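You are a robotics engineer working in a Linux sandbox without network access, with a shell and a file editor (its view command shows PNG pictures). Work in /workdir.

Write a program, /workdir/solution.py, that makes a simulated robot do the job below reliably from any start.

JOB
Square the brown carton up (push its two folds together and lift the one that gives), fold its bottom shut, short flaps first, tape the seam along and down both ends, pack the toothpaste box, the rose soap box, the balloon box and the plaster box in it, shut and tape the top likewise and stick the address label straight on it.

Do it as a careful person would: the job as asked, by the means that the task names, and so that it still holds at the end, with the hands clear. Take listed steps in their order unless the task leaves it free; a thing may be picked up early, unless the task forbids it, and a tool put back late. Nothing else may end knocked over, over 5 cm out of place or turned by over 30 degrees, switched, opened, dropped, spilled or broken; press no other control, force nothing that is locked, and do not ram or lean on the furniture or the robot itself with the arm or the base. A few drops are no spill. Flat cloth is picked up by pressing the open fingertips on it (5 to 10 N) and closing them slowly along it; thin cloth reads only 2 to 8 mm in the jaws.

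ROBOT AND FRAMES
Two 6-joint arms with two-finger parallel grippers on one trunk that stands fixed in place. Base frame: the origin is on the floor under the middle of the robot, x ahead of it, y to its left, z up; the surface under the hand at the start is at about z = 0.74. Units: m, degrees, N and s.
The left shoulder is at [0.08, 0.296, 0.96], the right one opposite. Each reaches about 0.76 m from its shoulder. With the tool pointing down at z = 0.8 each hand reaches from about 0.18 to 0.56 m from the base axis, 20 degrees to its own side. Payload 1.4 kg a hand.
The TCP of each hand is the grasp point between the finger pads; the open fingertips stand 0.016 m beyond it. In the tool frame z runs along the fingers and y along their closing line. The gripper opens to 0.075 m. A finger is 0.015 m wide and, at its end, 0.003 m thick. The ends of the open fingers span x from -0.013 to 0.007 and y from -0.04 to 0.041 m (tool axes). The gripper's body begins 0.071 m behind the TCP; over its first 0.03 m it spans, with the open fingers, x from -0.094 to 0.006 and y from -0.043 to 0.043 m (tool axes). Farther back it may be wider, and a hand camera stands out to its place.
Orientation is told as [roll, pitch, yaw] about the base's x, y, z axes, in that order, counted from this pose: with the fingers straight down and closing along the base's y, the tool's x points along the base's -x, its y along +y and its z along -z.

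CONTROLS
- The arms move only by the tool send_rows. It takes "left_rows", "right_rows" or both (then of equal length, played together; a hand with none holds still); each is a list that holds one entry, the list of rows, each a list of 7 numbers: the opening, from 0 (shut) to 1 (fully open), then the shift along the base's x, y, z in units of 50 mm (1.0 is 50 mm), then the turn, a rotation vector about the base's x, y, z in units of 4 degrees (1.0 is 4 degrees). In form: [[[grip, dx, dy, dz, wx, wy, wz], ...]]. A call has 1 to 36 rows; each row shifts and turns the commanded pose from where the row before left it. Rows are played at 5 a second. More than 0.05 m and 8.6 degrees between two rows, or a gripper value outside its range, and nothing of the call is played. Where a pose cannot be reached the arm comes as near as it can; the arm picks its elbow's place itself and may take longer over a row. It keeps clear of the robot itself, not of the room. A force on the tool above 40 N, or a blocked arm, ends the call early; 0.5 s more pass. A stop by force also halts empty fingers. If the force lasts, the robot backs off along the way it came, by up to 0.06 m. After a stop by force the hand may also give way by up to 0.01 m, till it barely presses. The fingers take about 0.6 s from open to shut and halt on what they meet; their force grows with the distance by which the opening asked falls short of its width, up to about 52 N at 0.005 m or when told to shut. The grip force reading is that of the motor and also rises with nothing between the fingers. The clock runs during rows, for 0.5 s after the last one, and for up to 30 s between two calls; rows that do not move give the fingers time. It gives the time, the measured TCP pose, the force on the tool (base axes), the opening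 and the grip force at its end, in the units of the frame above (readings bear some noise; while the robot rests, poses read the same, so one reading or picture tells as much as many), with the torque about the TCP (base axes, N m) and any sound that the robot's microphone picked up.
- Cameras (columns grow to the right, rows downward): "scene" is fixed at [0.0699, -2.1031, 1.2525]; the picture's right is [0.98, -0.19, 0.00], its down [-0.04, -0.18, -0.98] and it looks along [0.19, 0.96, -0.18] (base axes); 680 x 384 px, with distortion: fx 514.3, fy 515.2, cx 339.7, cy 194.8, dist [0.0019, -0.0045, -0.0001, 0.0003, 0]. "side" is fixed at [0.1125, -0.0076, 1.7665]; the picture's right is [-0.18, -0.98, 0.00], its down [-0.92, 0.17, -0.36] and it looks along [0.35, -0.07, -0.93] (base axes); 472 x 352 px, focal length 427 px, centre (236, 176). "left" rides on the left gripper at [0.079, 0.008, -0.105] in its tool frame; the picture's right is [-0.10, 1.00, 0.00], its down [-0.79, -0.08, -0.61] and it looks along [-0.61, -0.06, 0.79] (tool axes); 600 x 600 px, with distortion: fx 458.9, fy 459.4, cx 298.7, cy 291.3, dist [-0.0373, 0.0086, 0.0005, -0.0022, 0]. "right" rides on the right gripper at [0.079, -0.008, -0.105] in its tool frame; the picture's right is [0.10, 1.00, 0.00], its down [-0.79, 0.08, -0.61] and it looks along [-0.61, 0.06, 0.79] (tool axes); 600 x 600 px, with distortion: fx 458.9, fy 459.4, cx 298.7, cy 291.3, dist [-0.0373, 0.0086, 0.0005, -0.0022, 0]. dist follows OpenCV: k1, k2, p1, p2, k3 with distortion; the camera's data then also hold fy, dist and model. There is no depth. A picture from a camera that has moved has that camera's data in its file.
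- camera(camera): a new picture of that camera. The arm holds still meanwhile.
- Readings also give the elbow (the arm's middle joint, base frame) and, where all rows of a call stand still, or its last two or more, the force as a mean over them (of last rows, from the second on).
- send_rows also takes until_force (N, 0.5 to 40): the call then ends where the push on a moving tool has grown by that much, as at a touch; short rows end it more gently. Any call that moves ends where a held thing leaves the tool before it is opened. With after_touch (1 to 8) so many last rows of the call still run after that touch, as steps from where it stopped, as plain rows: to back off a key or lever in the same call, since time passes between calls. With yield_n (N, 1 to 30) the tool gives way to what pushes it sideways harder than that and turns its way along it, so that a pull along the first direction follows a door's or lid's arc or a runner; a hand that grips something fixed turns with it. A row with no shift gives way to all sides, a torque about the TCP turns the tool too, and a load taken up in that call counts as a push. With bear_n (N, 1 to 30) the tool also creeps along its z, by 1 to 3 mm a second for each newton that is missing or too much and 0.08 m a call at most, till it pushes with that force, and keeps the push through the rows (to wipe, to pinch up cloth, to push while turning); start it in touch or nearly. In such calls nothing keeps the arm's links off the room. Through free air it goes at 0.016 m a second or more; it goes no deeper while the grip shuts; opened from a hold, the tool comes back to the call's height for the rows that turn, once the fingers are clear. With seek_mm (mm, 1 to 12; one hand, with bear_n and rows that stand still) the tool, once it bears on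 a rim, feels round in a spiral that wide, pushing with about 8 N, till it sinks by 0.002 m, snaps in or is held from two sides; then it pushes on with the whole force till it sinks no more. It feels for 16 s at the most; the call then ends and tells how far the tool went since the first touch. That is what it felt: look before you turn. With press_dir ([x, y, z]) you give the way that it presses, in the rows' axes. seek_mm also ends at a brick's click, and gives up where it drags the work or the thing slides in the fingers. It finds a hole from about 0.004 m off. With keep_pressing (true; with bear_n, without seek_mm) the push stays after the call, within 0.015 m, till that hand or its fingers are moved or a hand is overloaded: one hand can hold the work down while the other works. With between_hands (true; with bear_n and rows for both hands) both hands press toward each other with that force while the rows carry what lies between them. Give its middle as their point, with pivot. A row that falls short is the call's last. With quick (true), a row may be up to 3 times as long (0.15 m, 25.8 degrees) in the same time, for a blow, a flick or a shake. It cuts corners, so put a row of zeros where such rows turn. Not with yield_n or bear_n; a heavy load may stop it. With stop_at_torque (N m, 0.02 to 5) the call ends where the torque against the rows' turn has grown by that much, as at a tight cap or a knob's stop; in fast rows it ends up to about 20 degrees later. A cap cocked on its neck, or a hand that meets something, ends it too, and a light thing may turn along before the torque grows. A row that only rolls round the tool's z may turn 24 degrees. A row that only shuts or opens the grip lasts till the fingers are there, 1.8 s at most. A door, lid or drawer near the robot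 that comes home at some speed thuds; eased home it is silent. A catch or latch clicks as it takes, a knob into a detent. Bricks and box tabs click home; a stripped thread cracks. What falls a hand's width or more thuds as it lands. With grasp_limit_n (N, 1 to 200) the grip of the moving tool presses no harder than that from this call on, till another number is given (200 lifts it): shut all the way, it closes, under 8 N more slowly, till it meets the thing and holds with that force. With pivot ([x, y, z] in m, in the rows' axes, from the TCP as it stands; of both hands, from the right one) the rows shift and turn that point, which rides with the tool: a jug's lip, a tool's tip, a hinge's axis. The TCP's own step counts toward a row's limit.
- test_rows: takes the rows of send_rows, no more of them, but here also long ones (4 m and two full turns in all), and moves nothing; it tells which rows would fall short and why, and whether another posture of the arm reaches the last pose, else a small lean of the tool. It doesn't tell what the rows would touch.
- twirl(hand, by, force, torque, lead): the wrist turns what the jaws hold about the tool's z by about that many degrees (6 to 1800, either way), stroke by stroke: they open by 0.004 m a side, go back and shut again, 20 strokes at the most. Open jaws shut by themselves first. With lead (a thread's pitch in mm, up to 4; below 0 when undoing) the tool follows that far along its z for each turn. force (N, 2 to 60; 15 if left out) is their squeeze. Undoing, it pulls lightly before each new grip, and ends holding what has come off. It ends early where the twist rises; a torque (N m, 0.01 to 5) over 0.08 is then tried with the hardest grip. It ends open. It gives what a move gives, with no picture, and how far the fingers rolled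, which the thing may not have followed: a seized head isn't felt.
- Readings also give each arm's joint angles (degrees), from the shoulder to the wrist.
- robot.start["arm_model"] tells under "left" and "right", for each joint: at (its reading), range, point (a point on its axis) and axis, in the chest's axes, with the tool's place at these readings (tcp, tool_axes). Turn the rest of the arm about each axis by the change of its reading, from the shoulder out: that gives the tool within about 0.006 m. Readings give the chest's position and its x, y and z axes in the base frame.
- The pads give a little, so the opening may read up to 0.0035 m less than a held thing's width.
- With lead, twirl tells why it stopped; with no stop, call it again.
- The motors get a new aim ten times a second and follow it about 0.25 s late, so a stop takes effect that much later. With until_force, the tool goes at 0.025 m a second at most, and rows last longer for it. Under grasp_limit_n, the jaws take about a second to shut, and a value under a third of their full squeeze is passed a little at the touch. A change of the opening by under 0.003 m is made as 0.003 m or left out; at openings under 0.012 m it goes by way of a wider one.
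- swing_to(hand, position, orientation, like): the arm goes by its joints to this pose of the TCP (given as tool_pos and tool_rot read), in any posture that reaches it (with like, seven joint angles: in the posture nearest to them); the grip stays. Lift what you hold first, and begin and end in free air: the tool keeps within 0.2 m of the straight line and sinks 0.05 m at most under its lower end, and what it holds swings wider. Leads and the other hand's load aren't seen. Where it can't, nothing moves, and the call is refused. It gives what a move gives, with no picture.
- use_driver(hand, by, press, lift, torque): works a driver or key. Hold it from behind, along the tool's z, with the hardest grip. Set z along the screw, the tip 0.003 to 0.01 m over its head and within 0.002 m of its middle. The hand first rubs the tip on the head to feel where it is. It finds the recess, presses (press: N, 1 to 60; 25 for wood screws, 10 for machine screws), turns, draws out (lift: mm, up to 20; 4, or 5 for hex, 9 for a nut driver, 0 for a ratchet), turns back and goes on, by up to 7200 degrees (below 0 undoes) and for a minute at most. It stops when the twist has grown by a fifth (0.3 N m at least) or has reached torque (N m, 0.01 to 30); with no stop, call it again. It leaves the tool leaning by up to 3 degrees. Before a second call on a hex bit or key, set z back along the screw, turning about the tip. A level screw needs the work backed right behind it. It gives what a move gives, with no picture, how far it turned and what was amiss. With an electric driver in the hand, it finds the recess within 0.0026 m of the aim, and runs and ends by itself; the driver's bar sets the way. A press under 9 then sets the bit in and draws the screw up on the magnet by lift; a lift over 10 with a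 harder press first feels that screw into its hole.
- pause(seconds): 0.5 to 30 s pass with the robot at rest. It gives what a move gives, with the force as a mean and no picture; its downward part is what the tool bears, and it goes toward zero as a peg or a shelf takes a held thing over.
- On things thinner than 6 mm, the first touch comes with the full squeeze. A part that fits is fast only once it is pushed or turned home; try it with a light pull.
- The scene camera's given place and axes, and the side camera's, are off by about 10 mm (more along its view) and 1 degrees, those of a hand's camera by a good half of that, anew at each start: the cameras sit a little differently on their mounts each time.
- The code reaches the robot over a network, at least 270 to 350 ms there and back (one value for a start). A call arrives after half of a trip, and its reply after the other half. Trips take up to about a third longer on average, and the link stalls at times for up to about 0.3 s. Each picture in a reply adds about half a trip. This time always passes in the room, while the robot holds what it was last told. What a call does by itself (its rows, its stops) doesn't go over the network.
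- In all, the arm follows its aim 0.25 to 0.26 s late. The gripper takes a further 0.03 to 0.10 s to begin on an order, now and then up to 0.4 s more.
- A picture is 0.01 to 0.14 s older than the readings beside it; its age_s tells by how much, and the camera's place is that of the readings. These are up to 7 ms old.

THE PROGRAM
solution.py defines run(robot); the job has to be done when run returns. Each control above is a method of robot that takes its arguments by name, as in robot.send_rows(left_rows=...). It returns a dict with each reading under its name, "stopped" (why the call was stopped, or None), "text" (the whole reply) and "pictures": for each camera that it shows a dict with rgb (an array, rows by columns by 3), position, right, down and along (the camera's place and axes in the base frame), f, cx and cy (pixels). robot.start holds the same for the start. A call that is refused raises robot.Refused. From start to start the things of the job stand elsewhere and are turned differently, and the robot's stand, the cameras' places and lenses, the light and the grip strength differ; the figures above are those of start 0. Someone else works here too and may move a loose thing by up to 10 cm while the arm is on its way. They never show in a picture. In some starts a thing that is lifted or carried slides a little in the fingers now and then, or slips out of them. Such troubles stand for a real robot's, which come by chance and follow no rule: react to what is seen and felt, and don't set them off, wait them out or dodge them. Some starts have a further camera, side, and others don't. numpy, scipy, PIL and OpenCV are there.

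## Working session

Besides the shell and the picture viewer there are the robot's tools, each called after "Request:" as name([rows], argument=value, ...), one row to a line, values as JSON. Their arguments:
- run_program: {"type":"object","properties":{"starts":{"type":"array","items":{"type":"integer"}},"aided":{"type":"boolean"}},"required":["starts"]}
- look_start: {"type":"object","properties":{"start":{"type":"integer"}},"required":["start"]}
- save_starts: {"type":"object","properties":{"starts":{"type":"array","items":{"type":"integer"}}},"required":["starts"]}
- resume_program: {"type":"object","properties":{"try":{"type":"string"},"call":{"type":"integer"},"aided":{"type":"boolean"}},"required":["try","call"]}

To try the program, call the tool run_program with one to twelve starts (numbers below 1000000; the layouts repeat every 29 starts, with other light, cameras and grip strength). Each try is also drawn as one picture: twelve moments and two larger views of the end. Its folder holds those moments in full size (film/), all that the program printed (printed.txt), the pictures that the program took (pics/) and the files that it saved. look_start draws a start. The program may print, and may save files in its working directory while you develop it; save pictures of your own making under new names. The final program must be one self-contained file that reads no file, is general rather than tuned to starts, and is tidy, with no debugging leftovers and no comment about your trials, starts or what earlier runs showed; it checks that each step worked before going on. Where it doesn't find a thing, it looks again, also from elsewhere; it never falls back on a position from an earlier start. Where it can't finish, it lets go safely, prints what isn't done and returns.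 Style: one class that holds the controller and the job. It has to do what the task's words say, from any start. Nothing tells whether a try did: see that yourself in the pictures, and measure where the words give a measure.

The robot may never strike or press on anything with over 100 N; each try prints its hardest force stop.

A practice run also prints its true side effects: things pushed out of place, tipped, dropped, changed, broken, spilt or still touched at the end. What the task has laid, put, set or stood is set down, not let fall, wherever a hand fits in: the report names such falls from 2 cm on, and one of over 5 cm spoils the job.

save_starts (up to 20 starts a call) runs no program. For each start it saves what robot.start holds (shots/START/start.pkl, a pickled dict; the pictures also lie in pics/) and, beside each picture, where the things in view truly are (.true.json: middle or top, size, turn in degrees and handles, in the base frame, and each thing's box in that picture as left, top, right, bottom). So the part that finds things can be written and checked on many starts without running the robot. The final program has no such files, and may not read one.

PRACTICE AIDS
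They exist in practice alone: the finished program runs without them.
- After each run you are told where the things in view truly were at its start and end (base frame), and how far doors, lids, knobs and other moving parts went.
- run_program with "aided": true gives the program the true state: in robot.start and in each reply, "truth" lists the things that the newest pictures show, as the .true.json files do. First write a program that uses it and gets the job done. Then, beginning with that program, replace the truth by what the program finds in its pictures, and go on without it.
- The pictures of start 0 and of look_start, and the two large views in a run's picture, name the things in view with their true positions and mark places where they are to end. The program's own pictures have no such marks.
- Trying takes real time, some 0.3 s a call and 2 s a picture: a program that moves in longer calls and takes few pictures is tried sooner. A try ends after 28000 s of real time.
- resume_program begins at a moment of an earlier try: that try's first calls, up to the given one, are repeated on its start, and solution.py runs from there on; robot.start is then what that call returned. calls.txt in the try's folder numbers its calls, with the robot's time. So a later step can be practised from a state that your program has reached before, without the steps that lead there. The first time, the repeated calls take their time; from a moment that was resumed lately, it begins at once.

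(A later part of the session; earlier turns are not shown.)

```bash
cd /workdir && cat src/p5.py src/p6.py
```

```text
    # ---------------------------------------------------------------- squaring the carton up

    def see_carton(self):
        return self.find('carton', 'right', 'left', least=2)

    def slide_flat(self):
        """Slides the flat carton to its place, with both hands pressing on the flaps that point to the robot."""
        for _ in range(4):
            start = self.see_carton()
            if close_to(start, self.squaring, 0.018, 5):
                return
            way, blocks = [blend(start, self.squaring, k) for k in np.linspace(0, 1, 5)], self.obstacles('carton')
            hands = {h: max((pose((-0.075, HANDS[h] * y, 0.008)) @ turn(Z, yaw) @ turn(X, -HANDS[h] * roll) @ turn(Y, -pitch)
                             @ DOWN @ pose(-TIP * Z) for y, yaw, roll, pitch in grid((0.12, 0.08), (0, -25, 25), (0, 15, -15), (0, 15, 30))),
                            key=lambda H: min(0.015, self.ease(h, [T @ H for T in way[::2]], blocks, 0))) for h in HANDS}
            drag = step(start, self.squaring)[0]
            drag = 2.5 * drag / max(length(drag), 0.03)
            at = lambda h, T, force=0 * Z: self.pushing(h, np.eye(4), T @ hands[h], force)
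            self.bring(**{h: (raised(at(h, start), 0.05), 0) for h in HANDS})
            for h in HANDS:
                self.feel(h, raised(at(h, start), -0.01), 4)
                hands[h] = raised(hands[h], self.tool(h)[2, 3] - (start @ hands[h])[2, 3])
            self.move(**{h: [at(h, start, -6 * Z)] + [at(h, T, drag - 6 * Z) for T in way] + [at(h, way[-1], -6 * Z)] for h in HANDS},
                      speed=0.01, spin=3)
            self.move(**{h: raised(at(h, way[-1]), 0.06) for h in HANDS})
            self.places['carton'] = self.squaring
        raise RuntimeError('the flat carton does not slide')

    @staticmethod
    def at_fold(h, angle, slid=0.0, lift=0.0):
        """A shut hand at its fold when the short walls have risen by an angle; the frame is under the lower long wall."""
        if h == 'left':
            y, z, roll = 0.123 - (lift - 0.003) * cos(angle) / sin(angle) * (lift > 0), lift, -np.interp(angle, (72, 85, 108), (20, 32, 48))
        else:
            lean, depth = np.interp(angle, (0, 85, 108), (12, 18, 42)), np.interp(angle, (0, 45, 108, 150), (0.008, 0.015, 0.015, 0.004))
            y = -0.123 - 0.17 * cos(angle) - 0.0035 * sin(angle) - depth * sin(lean)
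            z, roll = 0.002 + 0.17 * sin(angle) - depth * cos(lean), 14 - lean
        return pose((-0.01, y - slid, z)) @ turn(X, roll) @ turn(Y, -15) @ DOWN @ pose(-TIP * Z)

    @staticmethod
    def slide_for(O):
        """How far the carton is to slide to the right while it opens, to come within easy reach of the right hand."""
        return max(0.05, O[1, 3] + 0.145)

    def squaring_hands(self, T):
        O = T @ pose(0.085 * Y)
        return {'left': [pose(0.012 * Y) @ O @ self.at_fold('left', 2), O @ self.at_fold('left', 108, self.slide_for(O), 0.03)],
                'right': [pose(-0.012 * Y) @ O @ self.at_fold('right', 2), O @ self.at_fold('right', 141, self.slide_for(O))]}

    def open_tube(self, strength, hold=5):
        """Pushes the folds together, lifts the right one and holds it far past square for a while, since the card springs back."""
        O, begin = self.places['carton'] @ pose(0.085 * sin(self.carton.shear) * Y), max(2.0, 90 - self.carton.shear)
        slide, floor = self.slide_for(O), {'left': 0.0, 'right': 0.002}

        def at(h, angle, push=0.0, down=0.0, slid=0.0, lift=0.0, off=0.0):
            T = pose((0, HANDS[h] * off, floor[h])) @ self.at_fold(h, angle, slid * slide, lift)
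            return self.pushing(h, O, T, (0, -HANDS[h] * push, -down))

        def rise(*angles):
            pushes = np.interp(angles, (11, 16, 22, 30, 45, 72), (strength, 0.8 * strength, 14, 10, 6, 3))
            self.move([at('left', begin, push, 3 + push / 5) for push in pushes],
                      [at('right', a, push, 0.4 * push * sin(a)) for a, push in zip(angles, pushes)], speed=0.008, spin=3)
        self.bring(**{h: (raised(at(h, begin, off=0.015), 0.06), 0) for h in HANDS})
        self.confirm('carton', *HANDS)
        self.move(**{h: raised(at(h, begin, off=0.015), 0.015) for h in HANDS})
        for h in HANDS if begin < 8 else ['left']:
            self.feel(h, raised(at(h, begin, off=0.015), -0.014), 5)
            floor[h] += self.fingertip(h)[2] - TABLE
        self.move([at('left', begin, 0, 4, off=0.005), at('left', begin, 8, 8)],
                  [at('right', begin, off=0.005), at('right', begin, 8 * cos(begin))], speed=0.008)
        self.note('at', 'closed in')
        rise(begin)
        self.note('at', 'squeezed')
        rise(*[a for a in (6, 11, 16, 22, 30, 40) if a > begin] or [begin])
        self.note('at', 'rise', 'right wall')
        if begin < 40 and length(self.fingertip('left') - self.fingertip('right')) > 0.404:
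            self.move(right=[at('right', a, 4) for a in (20, 6, begin)], speed=0.01)
            self.move(**{h: [at(h, begin, off=0.015), raised(at(h, begin, off=0.015), 0.06)] for h in HANDS})
            return
        rise(50, 60, 72)
        self.move(left=at('left', 72, 2, lift=0.03), speed=0.005)
        stages = ((75, 0.35), (85, 0.7), (95, 0.93), (108, 1))
        self.move([at('left', a, 2, 0, slid, 0.03) for a, slid in stages], [at('right', a, 2, 1, slid) for a, slid in stages],
                  speed=0.008, spin=3)
        away = at('left', 108, slid=1, lift=0.03)
        self.move(left=[pose(apply(O, (0, 0.055, 0.04)) - O[:3, 3]) @ away, pose(apply(O, (0, 0.13, 0.13)) - O[:3, 3]) @ away])
        self.move(right=[at('right', a, 0, 2, 1) for a in (120, 132, 141)], speed=0.008, spin=3)
        self.wait(hold)
        self.note('at', 'over', 'right wall')
        self.move(right=[at('right', a, slid=1) for a in (120, 100, 80, 65)], speed=0.01)
        self.move(right=raised(at('right', 65, slid=1, off=0.02), 0.06))
        self.places['carton'], self.carton.shear = O @ pose(-slide * Y), 0.0

    def square_up(self):
        for strength in (26, 30, 33):
            if self.carton.shear > 80:
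                self.slide_flat()
            self.open_tube(strength)
            self.see_carton()
            if self.carton.shear < 25:
                return
        raise RuntimeError('the carton does not open')

    def stand_up(self):
        """Takes the lying carton by its upper flap and tips it on end, drawing its far edge along the table."""
        start = self.see_carton()
        if not self.carton.lying:
            return
        shear, edge, blocks = self.carton.shear, start @ pose(0.135 * X), self.obstacles('carton')

        def way(goal, y):
            poses = []
            for angle in (-1, 0, 5, 10, 20, 30, 40, 50, 60, 70, 80, 90):
                E, pitch = blend(edge, goal @ pose(-0.088 * X), np.clip((angle - 5) / 45, 0, 1)), max(24, angle + 8)
                hinge = apply(turn(Y, max(angle, 0)), (-0.186, y - 0.085 * sin(shear), 0.004 + 0.17 * cos(shear)))
                along = cos(pitch) * X - sin(pitch) * Z
                tip = hinge - (0.06 * along if angle > 0 else (0.06 - 0.042 * angle) * X)
                poses.append(E @ tip_at(tip, cos(60) * along - sin(60) * Y, y=cross(along, Y)))
            return poses
        goals = [self.bench @ pose((x, y, 0)) for x, y in grid((0, -0.02, -0.04), (0, 0.03)) if self.bench[0, 3] + x > self.table.near + 0.095]
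        goal, y = max(itertools.product(goals, (0.03, 0.05)), key=lambda option: min(0.008, self.ease('left', way(*option), blocks, 0.6))
                      - 0.03 * length(option[0][:3, 3] - self.bench[:3, 3]))
        poses = way(goal, y)
        self.bring(left=(poses[0], 0.6))
        self.confirm('carton', 'left')
        self.move(poses[1], speed=0.015)
        if not self.grip('left', 0.0035, 15):
            raise RuntimeError('the flap of the lying carton was missed')
        self.move(poses[2:], speed=0.015, spin=5)
        self.note('at', 'stood', 'flap', 'inside')
        self.set_jaws('left', 0.4)
        self.move(raised(poses[-1] @ pose(-0.05 * Z), 0.025))
        self.places['carton'], self.carton.lying = goal, False

    def flap(self, k, angle, radius, off=0.0):
        """For an upper flap, in the carton's frame: a point at a radius, `off` its outer face; its direction; that face's normal."""
        out, (half, high) = level(90 * k), ((0.0865, 0.051), (0.1215, 0.047))[k % 2]
        along, normal = cos(angle) * Z - sin(angle) * out, cos(angle) * out + sin(angle) * Z
        return half * out + high * Z + radius * along + off * normal, along, normal

    def shift(self, goal, distance=0.012, angle=3, seen=False):
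        """Draws the standing carton to a place, unless it stands there."""
        for tries in range(4):
            start = self.see_carton() if tries or not seen else self.places['carton']
            if close_to(start, goal, distance, angle):
                return
            way = [self.carton_frame(blend(start, goal, k)) for k in (0, 0.33, 0.67, 1)]
            if self.draw_by_top(way) if self.carton.upper[2] > 30 else self.draw_by_flap(way):
                self.places['carton'] = goal
        raise RuntimeError('the carton cannot be put in its place')

    def draw_by_flap(self, way):
        (tip, along, _), blocks = self.flap(2, self.carton.upper[2], 0.05), self.obstacles('carton')
        options = [(h, tip_at(tip + (0.085 * sin(self.carton.shear) + 0.02 * HANDS[h]) * Y,
                              -cos(lean) * along - HANDS[h] * sin(lean) * Y, x=HANDS[h] * Y))
                   for h in ('right', 'left') for lean in (30, 40, 20, 50)]
        h, H = max(options, key=lambda option: min(0.008, self.ease(option[0], [K @ option[1] for K in way], blocks, 0.7)))
        self.bring(**{h: (way[0] @ H @ pose(-0.06 * Z), 0.7)})
        self.confirm('carton', h)
        self.go(h, way[0] @ H, speed=0.015)
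        gripped = self.grip(h, 0.0035, 15)
        if gripped:
            self.go(h, [K @ H for K in way[1:]], speed=0.012, spin=3)
        self.set_jaws(h, 0.6)
        self.go(h, self.aim[h] @ pose(-0.06 * Z))
        return gripped

    def draw_by_top(self, way):
        options = [(h, tip_at(TOP * Z, -cos(lean) * Z - HANDS[h] * sin(lean) * Y, x=HANDS[h] * Y)) for h in HANDS for lean in (25, 35)]
        h, H = max(options, key=lambda option: min(8, self.margin(option[0], *(raised(K @ option[1], z) for K in way for z in (0, 0.05)))))
        drag = step(way[0], way[-1])[0]
        drag = 4 * drag / max(length(drag), 0.03)
        at = lambda K, force: self.pushing(h, np.eye(4), K @ H, force)
        self.bring(**{h: (raised(way[0] @ H, 0.08), 0.93)})
        self.confirm('carton', h)
        self.go(h, [raised(way[0] @ H, 0.01), at(way[0], -14 * Z)], speed=0.01)
        self.go(h, [at(K, drag - 14 * Z) for K in way] + [at(way[-1], -14 * Z)], speed=0.01, spin=3)
        self.go(h, [way[-1] @ H, raised(way[-1] @ H, 0.08)], speed=0.015)
        return True

    # ---------------------------------------------------------------- shutting and taping

    def fold_flaps(self):
        """Folds the upper flaps in. The right hand bridges both short ones till the far flap leans over them."""
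        self.shift(self.bench)
        K = self.carton_frame()

        def short(h, angle, push=4, lean=None, lift=0.0):
            tip, _, normal = self.flap(2 - HANDS[h], angle, np.interp(angle, (-25, 0, 90), (0.065, 0.06, 0.052)), 0.005)
            out, lean = HANDS[h] * Y, lean or np.interp(angle, (0, 60, 90, 135), (45, 42, 36, 28))
            T = tip_at(tip + (0.03, 0, lift), 0.3 * X - sin(lean) * out - cos(lean) * Z, x=out)
            return self.pushing(h, K, T, -normal * np.interp(angle, (-5, 10), (0, push)))

        def bridge(y, z):
            return K @ pose((-0.008, y, 0.049 + z)) @ turn(Y, -10) @ tip_at((0, 0, 0), sin(37) * Y - cos(37) * Z, x=Y)

        def pinch(angle, push=0, back=0.0):
            tip, along, _ = self.flap(0, angle, 0.055)
            T = tip_at(tip + 0.086 * Y, -cos(62) * along - sin(62) * Y, x=Y) @ pose(-back * Z)
            return self.pushing('left', K, T, -push * (Z + 0.3 * X))

        def near(angle, y, radius=0.07, push=None, lift=0.0):
            tip, _, normal = self.flap(2, angle, radius, 0.004)
            push = np.interp(angle, (-5, 10, 90), (0, 0.3, 0.42)) / radius if push is None else push
            return self.pushing('right', K, tip_at(tip + (0, y, lift), 0.3 * X + sin(33) * Y - cos(33) * Z, x=Y), -push * normal)

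        def far(angle, roll, width, push=7.5, back=0):
            (tip, _, normal), (_, up, side) = self.flap(0, angle, 0.06, 0.003), self.flap(0, roll, 0)
            T = tip_at(tip + 0.086 * Y - width / 2 * side, -cos(58) * up - sin(58) * Y, x=Y)
            return self.pushing('left', K, T, -push * normal - back * X), width / JAW

        self.bring(**{h: (short(h, -25, lift=0.06), 0) for h in HANDS})
        self.confirm('carton', *HANDS)
        self.move(**{h: [short(h, a) for a in (-20, 0, 20, 40, 60, 80, 100, 115, 130)] for h in HANDS}, speed=0.012, spin=5)
        self.wait(5)
        self.note('at', 'shorts', 'flap')
        self.move([short('left', 115, 2), short('left', 102, 2, 50)],
                  [short('right', *at) for at in ((115, 2), (102, 1), (75, 0), (45, 0))]
                  + [pose(K[:3, :3] @ (0, -0.03, 0.07)) @ short('right', 45, 0)], speed=0.012)
        self.carton.upper[1::2] = 102, 78
        self.travel('right', bridge(-0.04, 0.13))
        self.move(right=[bridge(0.03, 0.09), bridge(0.046, 0.06)])
        self.move(right=[bridge(0.046, 0.03), bridge(0.052, -0.012)], speed=0.01)
        self.note('at', 'bridge', 'flap')
        self.move([pose(K[:3, :3] @ (0, y, z)) @ short('left', 95, 0, 50) for y, z in ((0, 0.004), (0.025, 0.02), (0.08, 0.065))]
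                  + [(pinch(0, back=0.07), 0.65), pinch(0)], speed=0.02)
        if not self.grip('left', 0.0035, 20):
            raise RuntimeError('the far flap was missed')
        self.move([pinch(0, 6), pinch(15, 8), pinch(32, 7), pinch(47, 7)], speed=0.008, spin=4)
        self.note('at', 'lean', 'flap')
        self.move(right=[bridge(0.035, 0.02), bridge(-0.03, 0.115), near(-22, 0, lift=0.05), near(-22, 0.04), near(-3, 0.05)], speed=0.02)
        self.move([far(49, 42, 0.012), far(53, 20, 0.025), far(58, 5, 0.032)], near(5, 0.06), speed=0.008, spin=4)
        self.move(3 * [far(58, 5, 0.032, back=1)] + [far(58, 5, 0.032)],
                  [near(20, 0.06), near(35, 0.06), near(50, 0.05), near(65, 0.03, 0.065), near(78, 0.01, 0.06), near(90, -0.01, 0.055, 10)],
                  speed=0.008)
        self.note('at', 'near', 'flap')
        self.move([far(65, 0, 0.045), far(80, 0, 0.056), far(90, 0, 0.056, 16)], speed=0.008, spin=4)
        self.note('at', 'far', 'flap')
        shut = max(self.over_top(self.fingertip(h))[2] for h in HANDS) < 0.012
        self.move(right=near(90, -0.08, 0.055, 0, 0.08))
        self.move([self.straddle(0.1, 0.02, lean=55), self.straddle(0.1, 0.09, lean=45)], speed=0.015)
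        self.carton.upper[:] = 53, 87, 53, 87
        self.see_carton()
        if not shut or self.carton.upper[::2].min() < 30:
            raise RuntimeError('the flaps do not shut')

    def over_top(self, point):
        """Where a point lies, counted from the middle of the shut carton's top."""
        return apply(inverse(self.carton_frame()), point) - TOP * Z

    def straddle(self, y, z, push=0, lean=40, swing=0, roll=0, width=0.07):
        """The left hand's goal with one open finger on each long flap."""
        back = level(90 + swing)
        T = tip_at((0, y, TOP + z), -cos(lean) * Z - sin(lean) * back, x=back) @ turn(Z, roll)
        return self.pushing('left', self.carton_frame(), T, -push * Z), width / JAW

    def gun_hand(self, y, z, pitch, push=0 * Z, trim=0 * Z):
        """The right hand's aim for the gun's roller to be over or beside the seam, with the gun pitched back from upright."""
        seat = self.held['right'].pose
        gun = aimed(trim + (0, y, TOP + z), -X, x=-sin(pitch) * Y - cos(pitch) * Z) @ pose(-ROLLER)
        return self.pushing('right', self.carton_frame(), gun @ inverse(seat), push, apply(seat, ROLLER))

    def sight_gun(self, view):
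        """Finds the carton and the gun in one picture, so that the errors of the arms cancel."""
        bare = without(view, self.solid('tape gun', self.tool('right') @ self.held['right'].pose))
        if not self.still_there([bare], 'carton'):
            raise RuntimeError('the carton has been moved')
        self.spot([bare], 'carton')
        band = block(pose((0.094, -0.045, 0.029)) @ turn(Z, -10), (0.118, 0.02, 0.05))
        self.gauge('right', view, [('orange', np.array([band, *disc(np.eye(4), 0.0533, 0.051, ROLL)]))])

    def cross_arms(self):
        """Chooses the gun's pitch on the left wall and the left hand's hold on the top that keep the arms apart."""
        def arm(h, T, opening=None):
            return min(0.02, self.margin(h, T) / 400), self.bulk(h, self.reachable(h, T), opening)
        guns = {pitch: [arm('right', self.gun_hand(WALL, z, pitch - less, -7 * Y)) for z, less in ((-0.008, 0), (-0.055, 10))]
                for pitch in (80, 84, 88)}
        holds = {(y, *way): arm('left', self.straddle(y, 0, 0, *way)[0], 0.5)
                 for y, *way in grid((0.035, 0.05), (30, 40, 50), (45, 55, 65), (0, -15))}
        return max(itertools.product(guns, holds), key=lambda pair: min(
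            min(margin, holds[pair[1]][0], gap(balls, holds[pair[1]][1]) - 0.005) for margin, balls in guns[pair[0]]))

    def lay_strip(self):
        """Lays tape up the right wall, along the seam and down the left wall."""
        trim, (pitch, (y, *way)) = np.zeros(3), self.cross_arms()

        def roll(*legs, push=0 * Z, speed=0.007, bearing_on=None):
            self.move(right=[self.gun_hand(*leg, push * (k or len(legs) == 1), trim) for k, leg in enumerate(legs)], speed=speed, spin=5)
            self.check_hold('right')
            miss = self.over_top(apply(self.tool('right') @ self.held['right'].pose, ROLLER)) - (0, *legs[-1][:2])
            trim[0] -= 0.7 * miss[0]
            if bearing_on:
                trim[bearing_on] = np.clip(miss[bearing_on], -0.025, 0.025)
            self.note('roll', legs[-1], miss)

        self.move([self.straddle(-0.03, 0.05)])
        self.move([self.straddle(-0.03, 0.035, 6), self.straddle(-0.03, 0, 15), self.straddle(-0.03, 0, 22)], speed=0.008)
        if self.over_top(self.fingertip('left'))[2] > 0.012:
            raise RuntimeError('the flaps do not lie flat')
        self.carton.upper[:] = 90
        roll((-0.17, 0.02, -3), (-0.16, -0.05, -3), speed=0.02)
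        roll(*2 * [(-WALL, -0.05, -3)], push=7 * Y, bearing_on=1)
        roll((-WALL, -0.006, -3), push=7 * Y)
        roll((-0.14, -0.004, -3), (-0.13, 0.03, 0), (-0.112, 0.028, 3))
        roll(*2 * [(-0.112, 0.012, 3)], push=-8 * Z, bearing_on=2)
        roll((-0.07, 0.012, 3), push=Y - 9 * Z)
        roll((-0.07, 0.012, 3), push=-15 * Z)
        self.move([self.straddle(-0.03, 0), self.straddle(0.02, 0.03), self.straddle(0.2, 0.06, lean=50)], speed=0.02)
        self.retire('left')
        for along, back, push in ((-0.035, 20, 14), (0, 40, 10), (0.045, 55, 8), (0.09, 68, 8)):
            roll((along, 0.012, back), push=Y - push * Z, bearing_on=2)
        roll((0.145, 0.012, 68), push=Y - 7 * Z)
        roll((0.15, -0.008, pitch))
        self.sight_gun(self.look('left', apply(self.carton_frame(), grid((-0.09, 0, 0.09), (0.05, 0.12, 0.28), (TOP, 0.12))), slope=(50, 90)))
        self.travel('left', *self.straddle(y, 0.08, 0, *way, 0.038))
        self.move([self.straddle(y, z, push, *way, 0.038) for z, push in ((0.02, 0), (0, 5), (0, 25))], speed=0.012)
        roll((0.143, -0.008, pitch))
        roll(*2 * [(WALL, -0.008, pitch)], push=-7 * Y)
        roll((WALL, -0.034, pitch - 4), push=-7 * Y)
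        roll((WALL, -0.058, pitch - 10), push=-7 * Y)
        roll((0.16, -0.055, pitch - 10))
        self.move([self.straddle(y, z, 0, *way, 0.038) for z in (0, 0.08)])
        self.retire('left')
        roll((0.19, 0, 60), (0.19, 0.1, 45), speed=0.03)

    def tape_shows(self, h):
        """Whether a picture from a hand's end of the carton shows tape on that half of the seam and down that wall."""
        K, side = self.carton_frame(), HANDS[h]
        line = [(0, side * y, TOP) for y in np.arange(0.01, 0.12, 0.02)] + [(0, side * 0.1235, TOP - z) for z in (0.012, 0.03)]
        points = apply(K, np.array(line)[:, None] + np.outer((-0.012, -0.008, 0.008, 0.012, -0.05, -0.042, 0.042, 0.05), X))
        view = self.look(h, points[:, 4:].reshape(-1, 3), slope=(35, 55), toward=bearing(-side * K[:, 1]) + np.array([-40, 40]))
        glow = np.log(sample(view.rgb, project(view, apply(inverse(view.camera), points))) + 4) @ (2, 0, -1)
        gain = np.median(glow[:, :4], 1) - np.median(glow[:, 4:], 1)
        self.note('tape', h, gain)
        return gain.min() > 0.2

    def tape_seam(self):
        for strips in range(3):
            self.see_carton()
            if self.carton.upper.min() > 80 and all(map(self.tape_shows, HANDS)):
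                return
            if strips < 2:
                self.shift(self.bench, 0.025, 12, seen=True)
                self.take_gun('taping')
                self.travel('right', self.gun_hand(-0.19, 0.04, -3))
                self.travel('left', *self.straddle(-0.03, 0.09))
                self.sight_gun(self.snap('left'))
                self.lay_strip()
                self.put('right', self.parking)
        raise RuntimeError('the tape does not take')
```

```bash
cd /workdir && cat src/p7.py src/p8.py src/run.py src/dev.py dev/f1.py dev/f2.py
```

```text
    # ---------------------------------------------------------------- turning over and packing

    @staticmethod
    def at_ends(T, height, angle, tilt=0, off=0.0):
        """The hands on the short walls of the carton, over T and turned over by an angle: the left is the crank, the right the pivot."""
        K = raised(T, height) @ turn(X, tilt) @ turn(Y, angle)
        crank, pivot = K @ tip_at((0, 0.1235 + off, -0.018), -Y, x=X) @ turn(Z, -10), apply(K, (0, -0.1235 - off, -0.018))
        return {'left': turn(T[:3, 0], 7 - tilt, apply(crank, TIP * Z) + 0.03 * Z) @ crank,
                'right': tip_at(pivot, T[:3, :3] @ (cos(10) * level(50) - sin(10) * Z), x=-T[:3, 0])}

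    def landing_hands(self, T):
        return {h: [self.at_ends(T, height, 180, off=off)[h] for height, off in ((0.0525, 0), (0.0525, 0.02), (0.2, 0.05))] for h in HANDS}

    def turn_over(self):
        """Lifts the carton between both hands, turns it about its long axis and sets it down on its taped bottom."""
        start = self.see_carton()
        way = [(start, 0.136, 0, 0), (start, 0.156, 0, 0)]
        way += [(blend(start, self.landing, a / 180), np.interp(a, (0, 30, 90, 150, 180), (0.175, 0.2, 0.195, 0.16, 0.12)), a, 7)
                for a in range(0, 181, 15)]
        way += [(self.landing, 0.0775, 180, 0), (self.landing, 0.0525, 180, 0)]

        def goals(stages, push=0, off=0.0):
            return {h: [(self.pushing(h, np.eye(4), self.at_ends(*stage, off)[h], push * (Z / 30 - HANDS[h] * stage[0][:3, 1])), 0.9 * (h == 'left'))
                        for stage in stages] for h in HANDS}
        self.bring(**{h: goal for h, (goal,) in goals([(start, 0.2, 0, 0)], off=0.04).items()})
        self.confirm('carton', *HANDS)
        self.move(**goals(way[:1], off=0.025))
        self.move(**goals(way[:1]), speed=0.006)
        self.move(**goals(way[:1], 15), speed=0.006)
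        self.note('at', 'squeeze', 'inside')
        if abs((self.fingertip('left') - self.fingertip('right')) @ start[:3, 1] - 0.247) > 0.015:
            raise RuntimeError('the carton is not between the hands')
        self.move(**goals(way[1:3], 15), speed=0.01, spin=5)
        self.move(**goals(way[3:-2], 15), speed=0.015, spin=6)
        self.move(**goals(way[-2:-1], 15), speed=0.01)
        self.move(**goals(way[-1:], 15), speed=0.004)
        self.note('at', 'down', 'inside')
        self.places['carton'], self.carton.shear = self.landing, self.carton.shear * -1
        self.carton.upper, self.carton.lower = np.zeros(4), np.full(4, 90.0)
        self.move(**goals(way[-1:]), speed=0.008)
        self.move(**goals(way[-1:], off=0.02), speed=0.008)
        self.move(**goals([(self.landing, 0.2, 180, 0)], off=0.05))
        self.see_carton()

    def seat(self, name, h, H):
        """The best way to set a box, held like this, in its place in the carton: how easy it is, and the box's pose."""
        (x, y, z), (long, wide, high), K = SEATS[name], self.sizes[name], self.carton_frame()
        walls, options = self.solid('carton'), []
        for way, roll, nod in grid((90, -90), (0, 7, 14), (0, -10, 10, -20, 20)):
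            middle = (x, y, z - 0.044 + (high + wide * sin(roll) + long * abs(sin(nod))) / 2)
            T = K @ pose(middle) @ turn(Y, -roll * np.sign(x)) @ turn(Z, way) @ turn(Y, nod) @ pose(-high / 2 * Z)
            if self.margin(h, T @ H, raised(T @ H, 0.12)) > 0:
                ease = self.ease(h, [T @ H, raised(T @ H, 0.04)], walls, (wide + 0.01) / JAW)
                options.append((min(ease, 0.01) - 0.0002 * abs(nod) - 0.0001 * roll, T))
        return max(options, key=lambda option: option[0], default=(-1, None))

    def pack(self, name):
        if name not in self.packed:
            self.shift(self.packing)
            opening = self.box_opening(name)

            def plan():
                picks = [(self.pick_ease(h, name, H, opening), h, H) for h in HANDS for H in self.box_grips(name)]
                rated = [(min(ease + 0.004, self.seat(name, h, H)[0]), h, H) for ease, h, H in picks if ease > -0.005]
                if not rated:
                    raise RuntimeError(f'the {name} is out of reach')
                return *max(rated, key=lambda entry: entry[0])[1:], opening
            h = self.take_box(name, plan)
            self.gauge(h, self.snap(h), self.parts(name, np.eye(4)))
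            T = self.seat(name, h, inverse(self.held[h].pose))[1]
            if T is None:
                raise RuntimeError(f'the {name} has turned in the fingers')
            self.put(h, T, TABLE + 0.205 - T[2, 3], 'carton')
            self.packed[name] = self.places.pop(name)
        inside = np.array([block(self.carton_frame(), (0.16, 0.23, 0.09))])
        views = []
        for h in HANDS:
            views.append(self.look(h, spots(self.solid(name, self.packed[name]), 0.03), views, (70, 90)))
            if (views[-1].masks[BOXES[name][0]] & covered(views[-1], inside)).sum() > 300:
                return
        self.places[name] = on_table(*self.packed.pop(name)[:2, 3], 0)
        raise RuntimeError(f'the {name} is not in the carton')

    # ---------------------------------------------------------------- the label

    def return_gun(self):
        if not close_to(self.find('tape gun', 'right', 'left'), self.gun_home, 0.02, 10):
            self.take_gun('carrying')
            self.put('right', self.gun_home)
            if not close_to(self.find('tape gun', 'right', 'left'), self.gun_home, 0.03, 15):
                raise RuntimeError('the tape gun is not back in its place')

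    def stick_label(self):
        """The left hand peels the label off its feeder and lays it beside the seam, and the right hand dabs it down."""
        self.shift(self.finishing, 0.02, 10)
        self.find('label', 'left', 'right')
        spot, blocks = self.carton_frame() @ pose((-0.038, 0, TOP)), self.obstacles('label')
        nip = lambda H, back=0.0: self.places['label'] @ pose((-0.047 - back, 0, FEEDER_TOP)) @ H
        lay = lambda H, droop, z=0.0: spot @ pose((0, 0.104 * cos(droop) - 0.057, 0.104 * sin(droop) + z)) @ turn(Z, -90) @ H
        dab = lambda y, z, push=0, x=0.0: self.pushing('right', spot, tip_at((x, y, z), sin(25) * Y - cos(25) * Z, x=-Y), -push * Z)
        H = max((turn(Y, tilt) @ turn(Z, swing) @ tip_at((0, 0, 0), X, x=side * Y)
                 for swing, tilt, side in grid((0, 15, -15, 30, -30), (30, 35, 25, 40), (1, -1))),
                key=lambda H: min(0.006, self.ease('left', [nip(H), nip(H, 0.04), lay(H, 42), lay(H, 6, 0.006)], blocks, 0.3)))
        self.bring(left=(raised(nip(H, 0.05), 0.04), 0.35))
        self.confirm('label', 'left')
        self.move([nip(H, 0.04), nip(H, 0.015)], speed=0.01)
        self.move(pose(0.7 * step(self.tool('left'), nip(H, 0.015))[0]) @ nip(H), speed=0.006)
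        self.set_jaws('left', 0, grasp_limit_n=15)
        self.move(raised(nip(H), 0.06), speed=0.008)
        self.move(raised(nip(H), 0.14), speed=0.015)
        hanging = inverse(H) @ turn(Y, 42) @ pose(0.047 * X)
        self.held['left'] = SimpleNamespace(name='label', pose=hanging, width=-1, weight=0,
                                            balls=balls_at(spots([block(np.eye(4), LABEL)], 0.03), 0.015))
        self.bring(left=(lay(H, 42, 0.05), 0))
        view = self.look('right', spots([block(lay(H, 42, 0.05) @ hanging, LABEL)], 0.03))
        self.held['left'] = None
        if evidence(view, 'white', spots([block(self.tool('left') @ hanging, LABEL)], 0.015, 0.7)[None]).mean() < 0.3:
            raise RuntimeError('the label is not in the fingers')
        self.travel('right', dab(-0.14, 0.1), 0)
        self.move([lay(H, droop) for droop in (42, 30, 20, 10, 6)], speed=0.008)
        self.move(right=dab(-0.045, 0.03))
        self.move(right=[dab(-0.045, 0), dab(-0.045, 0, 5)], speed=0.008)
        self.set_jaws('left', 0.16)
        self.move(pose(spot[:3, :3] @ (0, 0.04, 0.005)) @ lay(H, 6), speed=0.006)
        self.move(pose(spot[:3, :3] @ (0, 0.07, 0.06)) @ lay(H, 6))
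        self.retire('left')
        self.labelled = True
        dabs = [dab(-0.045, 0), dab(-0.045, 0.015)]
        for x, y in ((0, 0), (0.02, 0.042), (-0.02, 0.042)):
            dabs += [dab(y, z, push, x) for z, push in ((0.015, 0), (0, 0), (0, 6), (0, 0), (0.015, 0))]
        self.move(right=dabs + [dab(0.042, 0.08)], speed=0.01)
        view = self.look('right', spots([block(spot @ turn(Z, 90), LABEL)], 0.03), slope=(60, 90))
        x, _, agreeing = fit([view], lambda x: (view.camera[None], [('white', np.array(
            [block(spot @ pose((*x[:2], 0)) @ turn(Z, 90 + x[2]), LABEL)]))]), (0.02, 0.02, 10), (40, 20, 10, 5, 3))
        self.note('stuck', x, agreeing)
        if agreeing < 20 or abs(x[2]) > 10:
            print('The label does not lie straight on the carton.')

    # ---------------------------------------------------------------- the job

    def recover(self):
        """Backs both hands off, sets down what they still hold and takes them out of the way."""
        for h, held in self.held.items():
            if held and not self.holds(h):
                T = self.tool(h) @ held.pose
                self.places[held.name], self.held[h] = on_table(*T[:2, 3], bearing(T[:, 0])), None
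            if not self.held[h] and self.width(h) > 0.001:
                self.set_jaws(h, min(1.0, self.width(h) / JAW + 0.2))
            self.go(h, raised(self.aim[h] @ pose(-0.03 * Z), 0.04), speed=0.015)
            self.rebase(h)
        for h, held in self.held.items():
            if held:
                self.put(h, held.origin)
        self.retire(*HANDS)

    def attempt(self, what, action):
        """Whether an action succeeds in a few tries."""
        for _ in range(4):
            for act in (action, self.recover):
                try:
                    act()
                    if act is action:
                        return True
                except (RuntimeError, self.robot.Refused) as trouble:
                    print(f'Trying to {what}: {trouble}.')
        return False

    def steps(self):
        return [('find the things', self.survey), ('make room', self.make_room),
                ('square the carton up', self.square_up), ('stand it on end', self.stand_up),
                ('fold the bottom shut', self.fold_flaps), ('tape the bottom', self.tape_seam),
                ('turn the carton over', self.turn_over),
                *((f'pack the {name}', lambda name=name: self.pack(name)) for name in BOXES),
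                ('fold the top shut', self.fold_flaps), ('tape the top', self.tape_seam),
                ('stick the label on', self.stick_label), ('put the tape gun back', self.return_gun),
                ('take the hands away', lambda: self.retire(*HANDS))]

    def work(self):
        steps = self.steps()
        while steps and self.attempt(*steps[0]):
            steps.pop(0)
        print('Not done: ' + ', '.join(what for what, _ in steps) + '.' if steps else 'The job is done.')


def run(robot):
    Packer(robot).work()


import re, pickle, time, traceback, sys
RESUME=''
np.set_printoptions(suppress=True,linewidth=170,precision=1)
def mm(v): return np.round(np.array(v)*1000).astype(int)
TN={'carton':'brown carton right wall','label':'address label','tape gun':'blue tape gun'}
class Tap:
    Refused=None
    def __init__(s,robot): s.r=robot; s.start=robot.start; s.Refused=robot.Refused; s.n=0; s.truth={}; s.fresh=[]; s.note(robot.start,'start',{})
    def note(s,rep,name,kw):
        if rep.get('truth') is not None and rep.get('pictures'):
            for t in rep['truth']: s.truth[t['name']]=t
            s.fresh=[t['name'] for t in rep['truth']]
        r=dict(rep); r['pictures']={k:{a:b for a,b in p.items() if a!='rgb'} for k,p in (rep.get('pictures') or {}).items()}
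        with open('replies.pkl','ab') as f: pickle.dump((s.n,name,kw,r),f)
    def __getattr__(s,name):
        def call(**kw):
            rep=getattr(s.r,name)(**kw); s.n+=1; s.note(rep,name,kw)
            if name=='send_rows':
                if rep['stopped'] and 'as much as was asked' not in rep['stopped']: print(f"   STOP #{s.n}",rep['stopped'][:120])
                for l in rep['text'].split('\n'):
                    if l and not re.match(r"(heard|stops so|clock|left_|right_|chest|left joints|right joints|stopped)",l): print(f"   >> #{s.n}",l[:160])
            return rep
        return call
class Dev(Packer):
    verbose=False
    def __init__(s,robot):
        super().__init__(robot if 'plain' in vars(type(robot)) else Tap(robot)); s.stage=0
        if RESUME and robot.start['clock']>1:
            st,n,truth=pickle.loads(bytes.fromhex(RESUME)); s.__dict__.update(st); s.robot.n=n; s.robot.truth=truth
    def save(s):
        with open('state.pkl','ab') as f: pickle.dump(({k:v for k,v in s.__dict__.items() if k not in ('robot','reading','views')},s.robot.n,s.robot.truth),f)
    def play(s,paths,**kw):
        for h,P in paths.items():
            m,T=min(((s.margin(h,T),T) for T,_ in P),key=lambda a:a[0])
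            if m<-4: print(f"   !! #{s.robot.n} reach {h} {m:.0f}",mm(T[:3,3]),np.round(s.joints(h,T)).astype(int))
        ok=super().play(paths,**kw); s.save(); return ok
    def true_place(s,name):
        T=s.robot.truth
        if name=='carton':
            for pair,k in ((('left wall','right wall'),90),(('front top flap','back top flap'),0),(('front bottom flap','back bottom flap'),0)):
                P=[T['brown carton '+w] for w in pair if 'brown carton '+w in s.robot.fresh]
                if len(P)==2 and (k or abs(P[0]['now']-P[1]['now'])<2):
                    a,b=[np.array(t['centre']) for t in P]; return on_table(*((a+b)/2)[:2],wrap(bearing(a-b)-k,180))
            return None
        t=T.get(TN.get(name,name))
        if t and t['name'] in s.robot.fresh: return on_table(*t['centre'][:2],t['yaw']+90*(name=='label'))
    def err(s,name,T=None):
        T=s.places[name] if T is None else T; P=s.true_place(name)
        return '?' if P is None else f"{mm(T[:2,3]-P[:2,3])}{wrap(bearing(T[:,0])-bearing(P[:,0]),180):.1f}"
    def gun_true(s):
        if 'blue tape gun' not in s.robot.fresh: return None
        P=s.tool('right')@s.held['right'].pose; t=s.robot.truth['blue tape gun']; v=np.array(t['handles'][0])-t['centre']
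        def res(w):
            R=Rotation.from_rotvec(w).as_matrix()@P[:3,:3]; x=R[:,0]
            return np.r_[(R@[-.0934,-.0175,0]-v)/.0006,(np.degrees(np.arccos(R[2,2]))-t.get('tilt',0))/.3,wrap(bearing(x)-t['yaw'])/(.3/max(np.hypot(*x[:2]),.02)),w*3]
        w=least_squares(res,np.zeros(3)).x; return pose(t['centre'],Rotation.from_rotvec(w).as_matrix()@P[:3,:3])@pose(-.029*Z)
    def true_roller(s):
        if not s.robot.truth: return ''
        s.peek(); G=s.gun_true(); P=s.true_place('carton'); P=s.lastP=getattr(s,'lastP',None) if P is None else P
        if G is None or P is None: return '?'
        return f"{mm(apply(inverse(s.carton_frame(P)),apply(G,ROLLER))-TOP*Z)} C{s.err('carton')}"
    def note(s,name,*a):
        if not s.verbose: return
        n=f'#{s.robot.n}'
        if name=='calibration': print('  cal',a[1],[s.offsets[h] for h in HANDS])
        elif name=='roll': print('  ',n,'roll',mm(a[0][:2]),'miss',mm(a[1]),np.round(s.force('right')).astype(int),*re.findall('heard: (.*)',s.reading['text']),'true',s.true_roller())
        elif name=='gauge': print('  ',n,'gauge',mm(a[0][:3]),a[0][3:],'sd',a[1][:3]*1000,a[1][3:],a[2])
        elif name=='confirm': print('  ',n,'confirm',a[0],'%.2f'%a[1],a[2],mm(a[3][0][:2]),'%.1f'%a[3][1][2])
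        elif name=='tape': print('  ',n,'tape',a[0],np.round(a[1]*100).astype(int))
        elif name=='stuck': print('  ',n,'label',mm(a[0][:2]),a[0][2],a[1])
        elif name=='at': print('  ',n,a[0],s.at('left'),s.at('right'),(s.peek(),s.brief(*a[1:]))[1] if s.robot.truth and a[1:] else '')
        elif s.stage: print('  ',n,name,mm(a[0][:2,3]),'%.0f'%bearing(a[0][:,0]),'err',s.err(name,a[0]),'sd %.1f %.1f n %d ev %.2f'%(a[1][:2].max()*1000,a[1][2],a[2],a[3])) if name not in BOXES else 0
    def see_carton(s):
        T=super().see_carton()
        if s.verbose: print('     form %.0f'%s.carton.shear,np.round(s.carton.upper).astype(int),s.brief('flap','right wall') if s.robot.truth else '')
        return T
    def recover(s):
        e=sys.last_trouble
        if e: print('    ','<'.join(f'{f.name}:{f.lineno}' for f in traceback.extract_tb(e.__traceback__)[:0:-1][:5]),f'#{s.robot.n}')
        s.peek('side','scene'); super().recover()
    def drive(s,last=99,tries=True):
        out=sys.stdout; sys.stdout=open('log.txt','w',buffering=1); s.verbose=True; steps=s.steps(); end='done'
        def guarded(act):
            try: act()
            except Exception as e:
                sys.last_trouble=e
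                if not tries: raise ValueError(str(e))
                raise
        try:
            while s.stage<min(len(steps),last+1):
                what,act=steps[s.stage]; s.save(); print(f"== {s.stage} {what} #{s.robot.n} t{s.reading['clock']:.0f}")
                if not s.attempt(what,lambda: guarded(act)): end='gave up: '+what; break
                if s.stage==0: print('  ',mm(list(vars(s.table).values())),*[n[:4] for n in s.places])
                s.stage+=1
            s.save()
        except Exception: end=f'crash in {what} #{s.robot.n}'; traceback.print_exc(file=sys.stdout); s.peek('side','scene')
        print(end); sys.stdout=out; print(end)
    def brief(s,*keys):
        o=[]
        for n in sorted(s.robot.fresh):
            t=s.robot.truth[n]
            if any(k in n for k in keys):
                m=''.join(w[0] for w in n.split()[2:]) if 'carton' in n else n.split()[-2]
                o.append(f"{m}:{t['now']:.0f}" if 'now' in t else f"{m or 'C'}:{mm(t.get('centre',t.get('top')))}y{t.get('yaw'):.0f}t{t.get('tilt')}")
        return ' '.join(o)
    def peek(s,*cs):
        for c in cs or ('side',):
            if c in s.robot.start['pictures'] or s.robot.start['clock']>1: s.robot.camera(camera=c)
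    def at(s,h): return f"{h[0]} tip{mm(s.fingertip(h))} F{np.round(s.force(h)).astype(int)} w{s.width(h)*1000:.0f}"
def run(robot): Dev(robot).drive()
def run(robot): Dev(robot).drive(tries=False)
```

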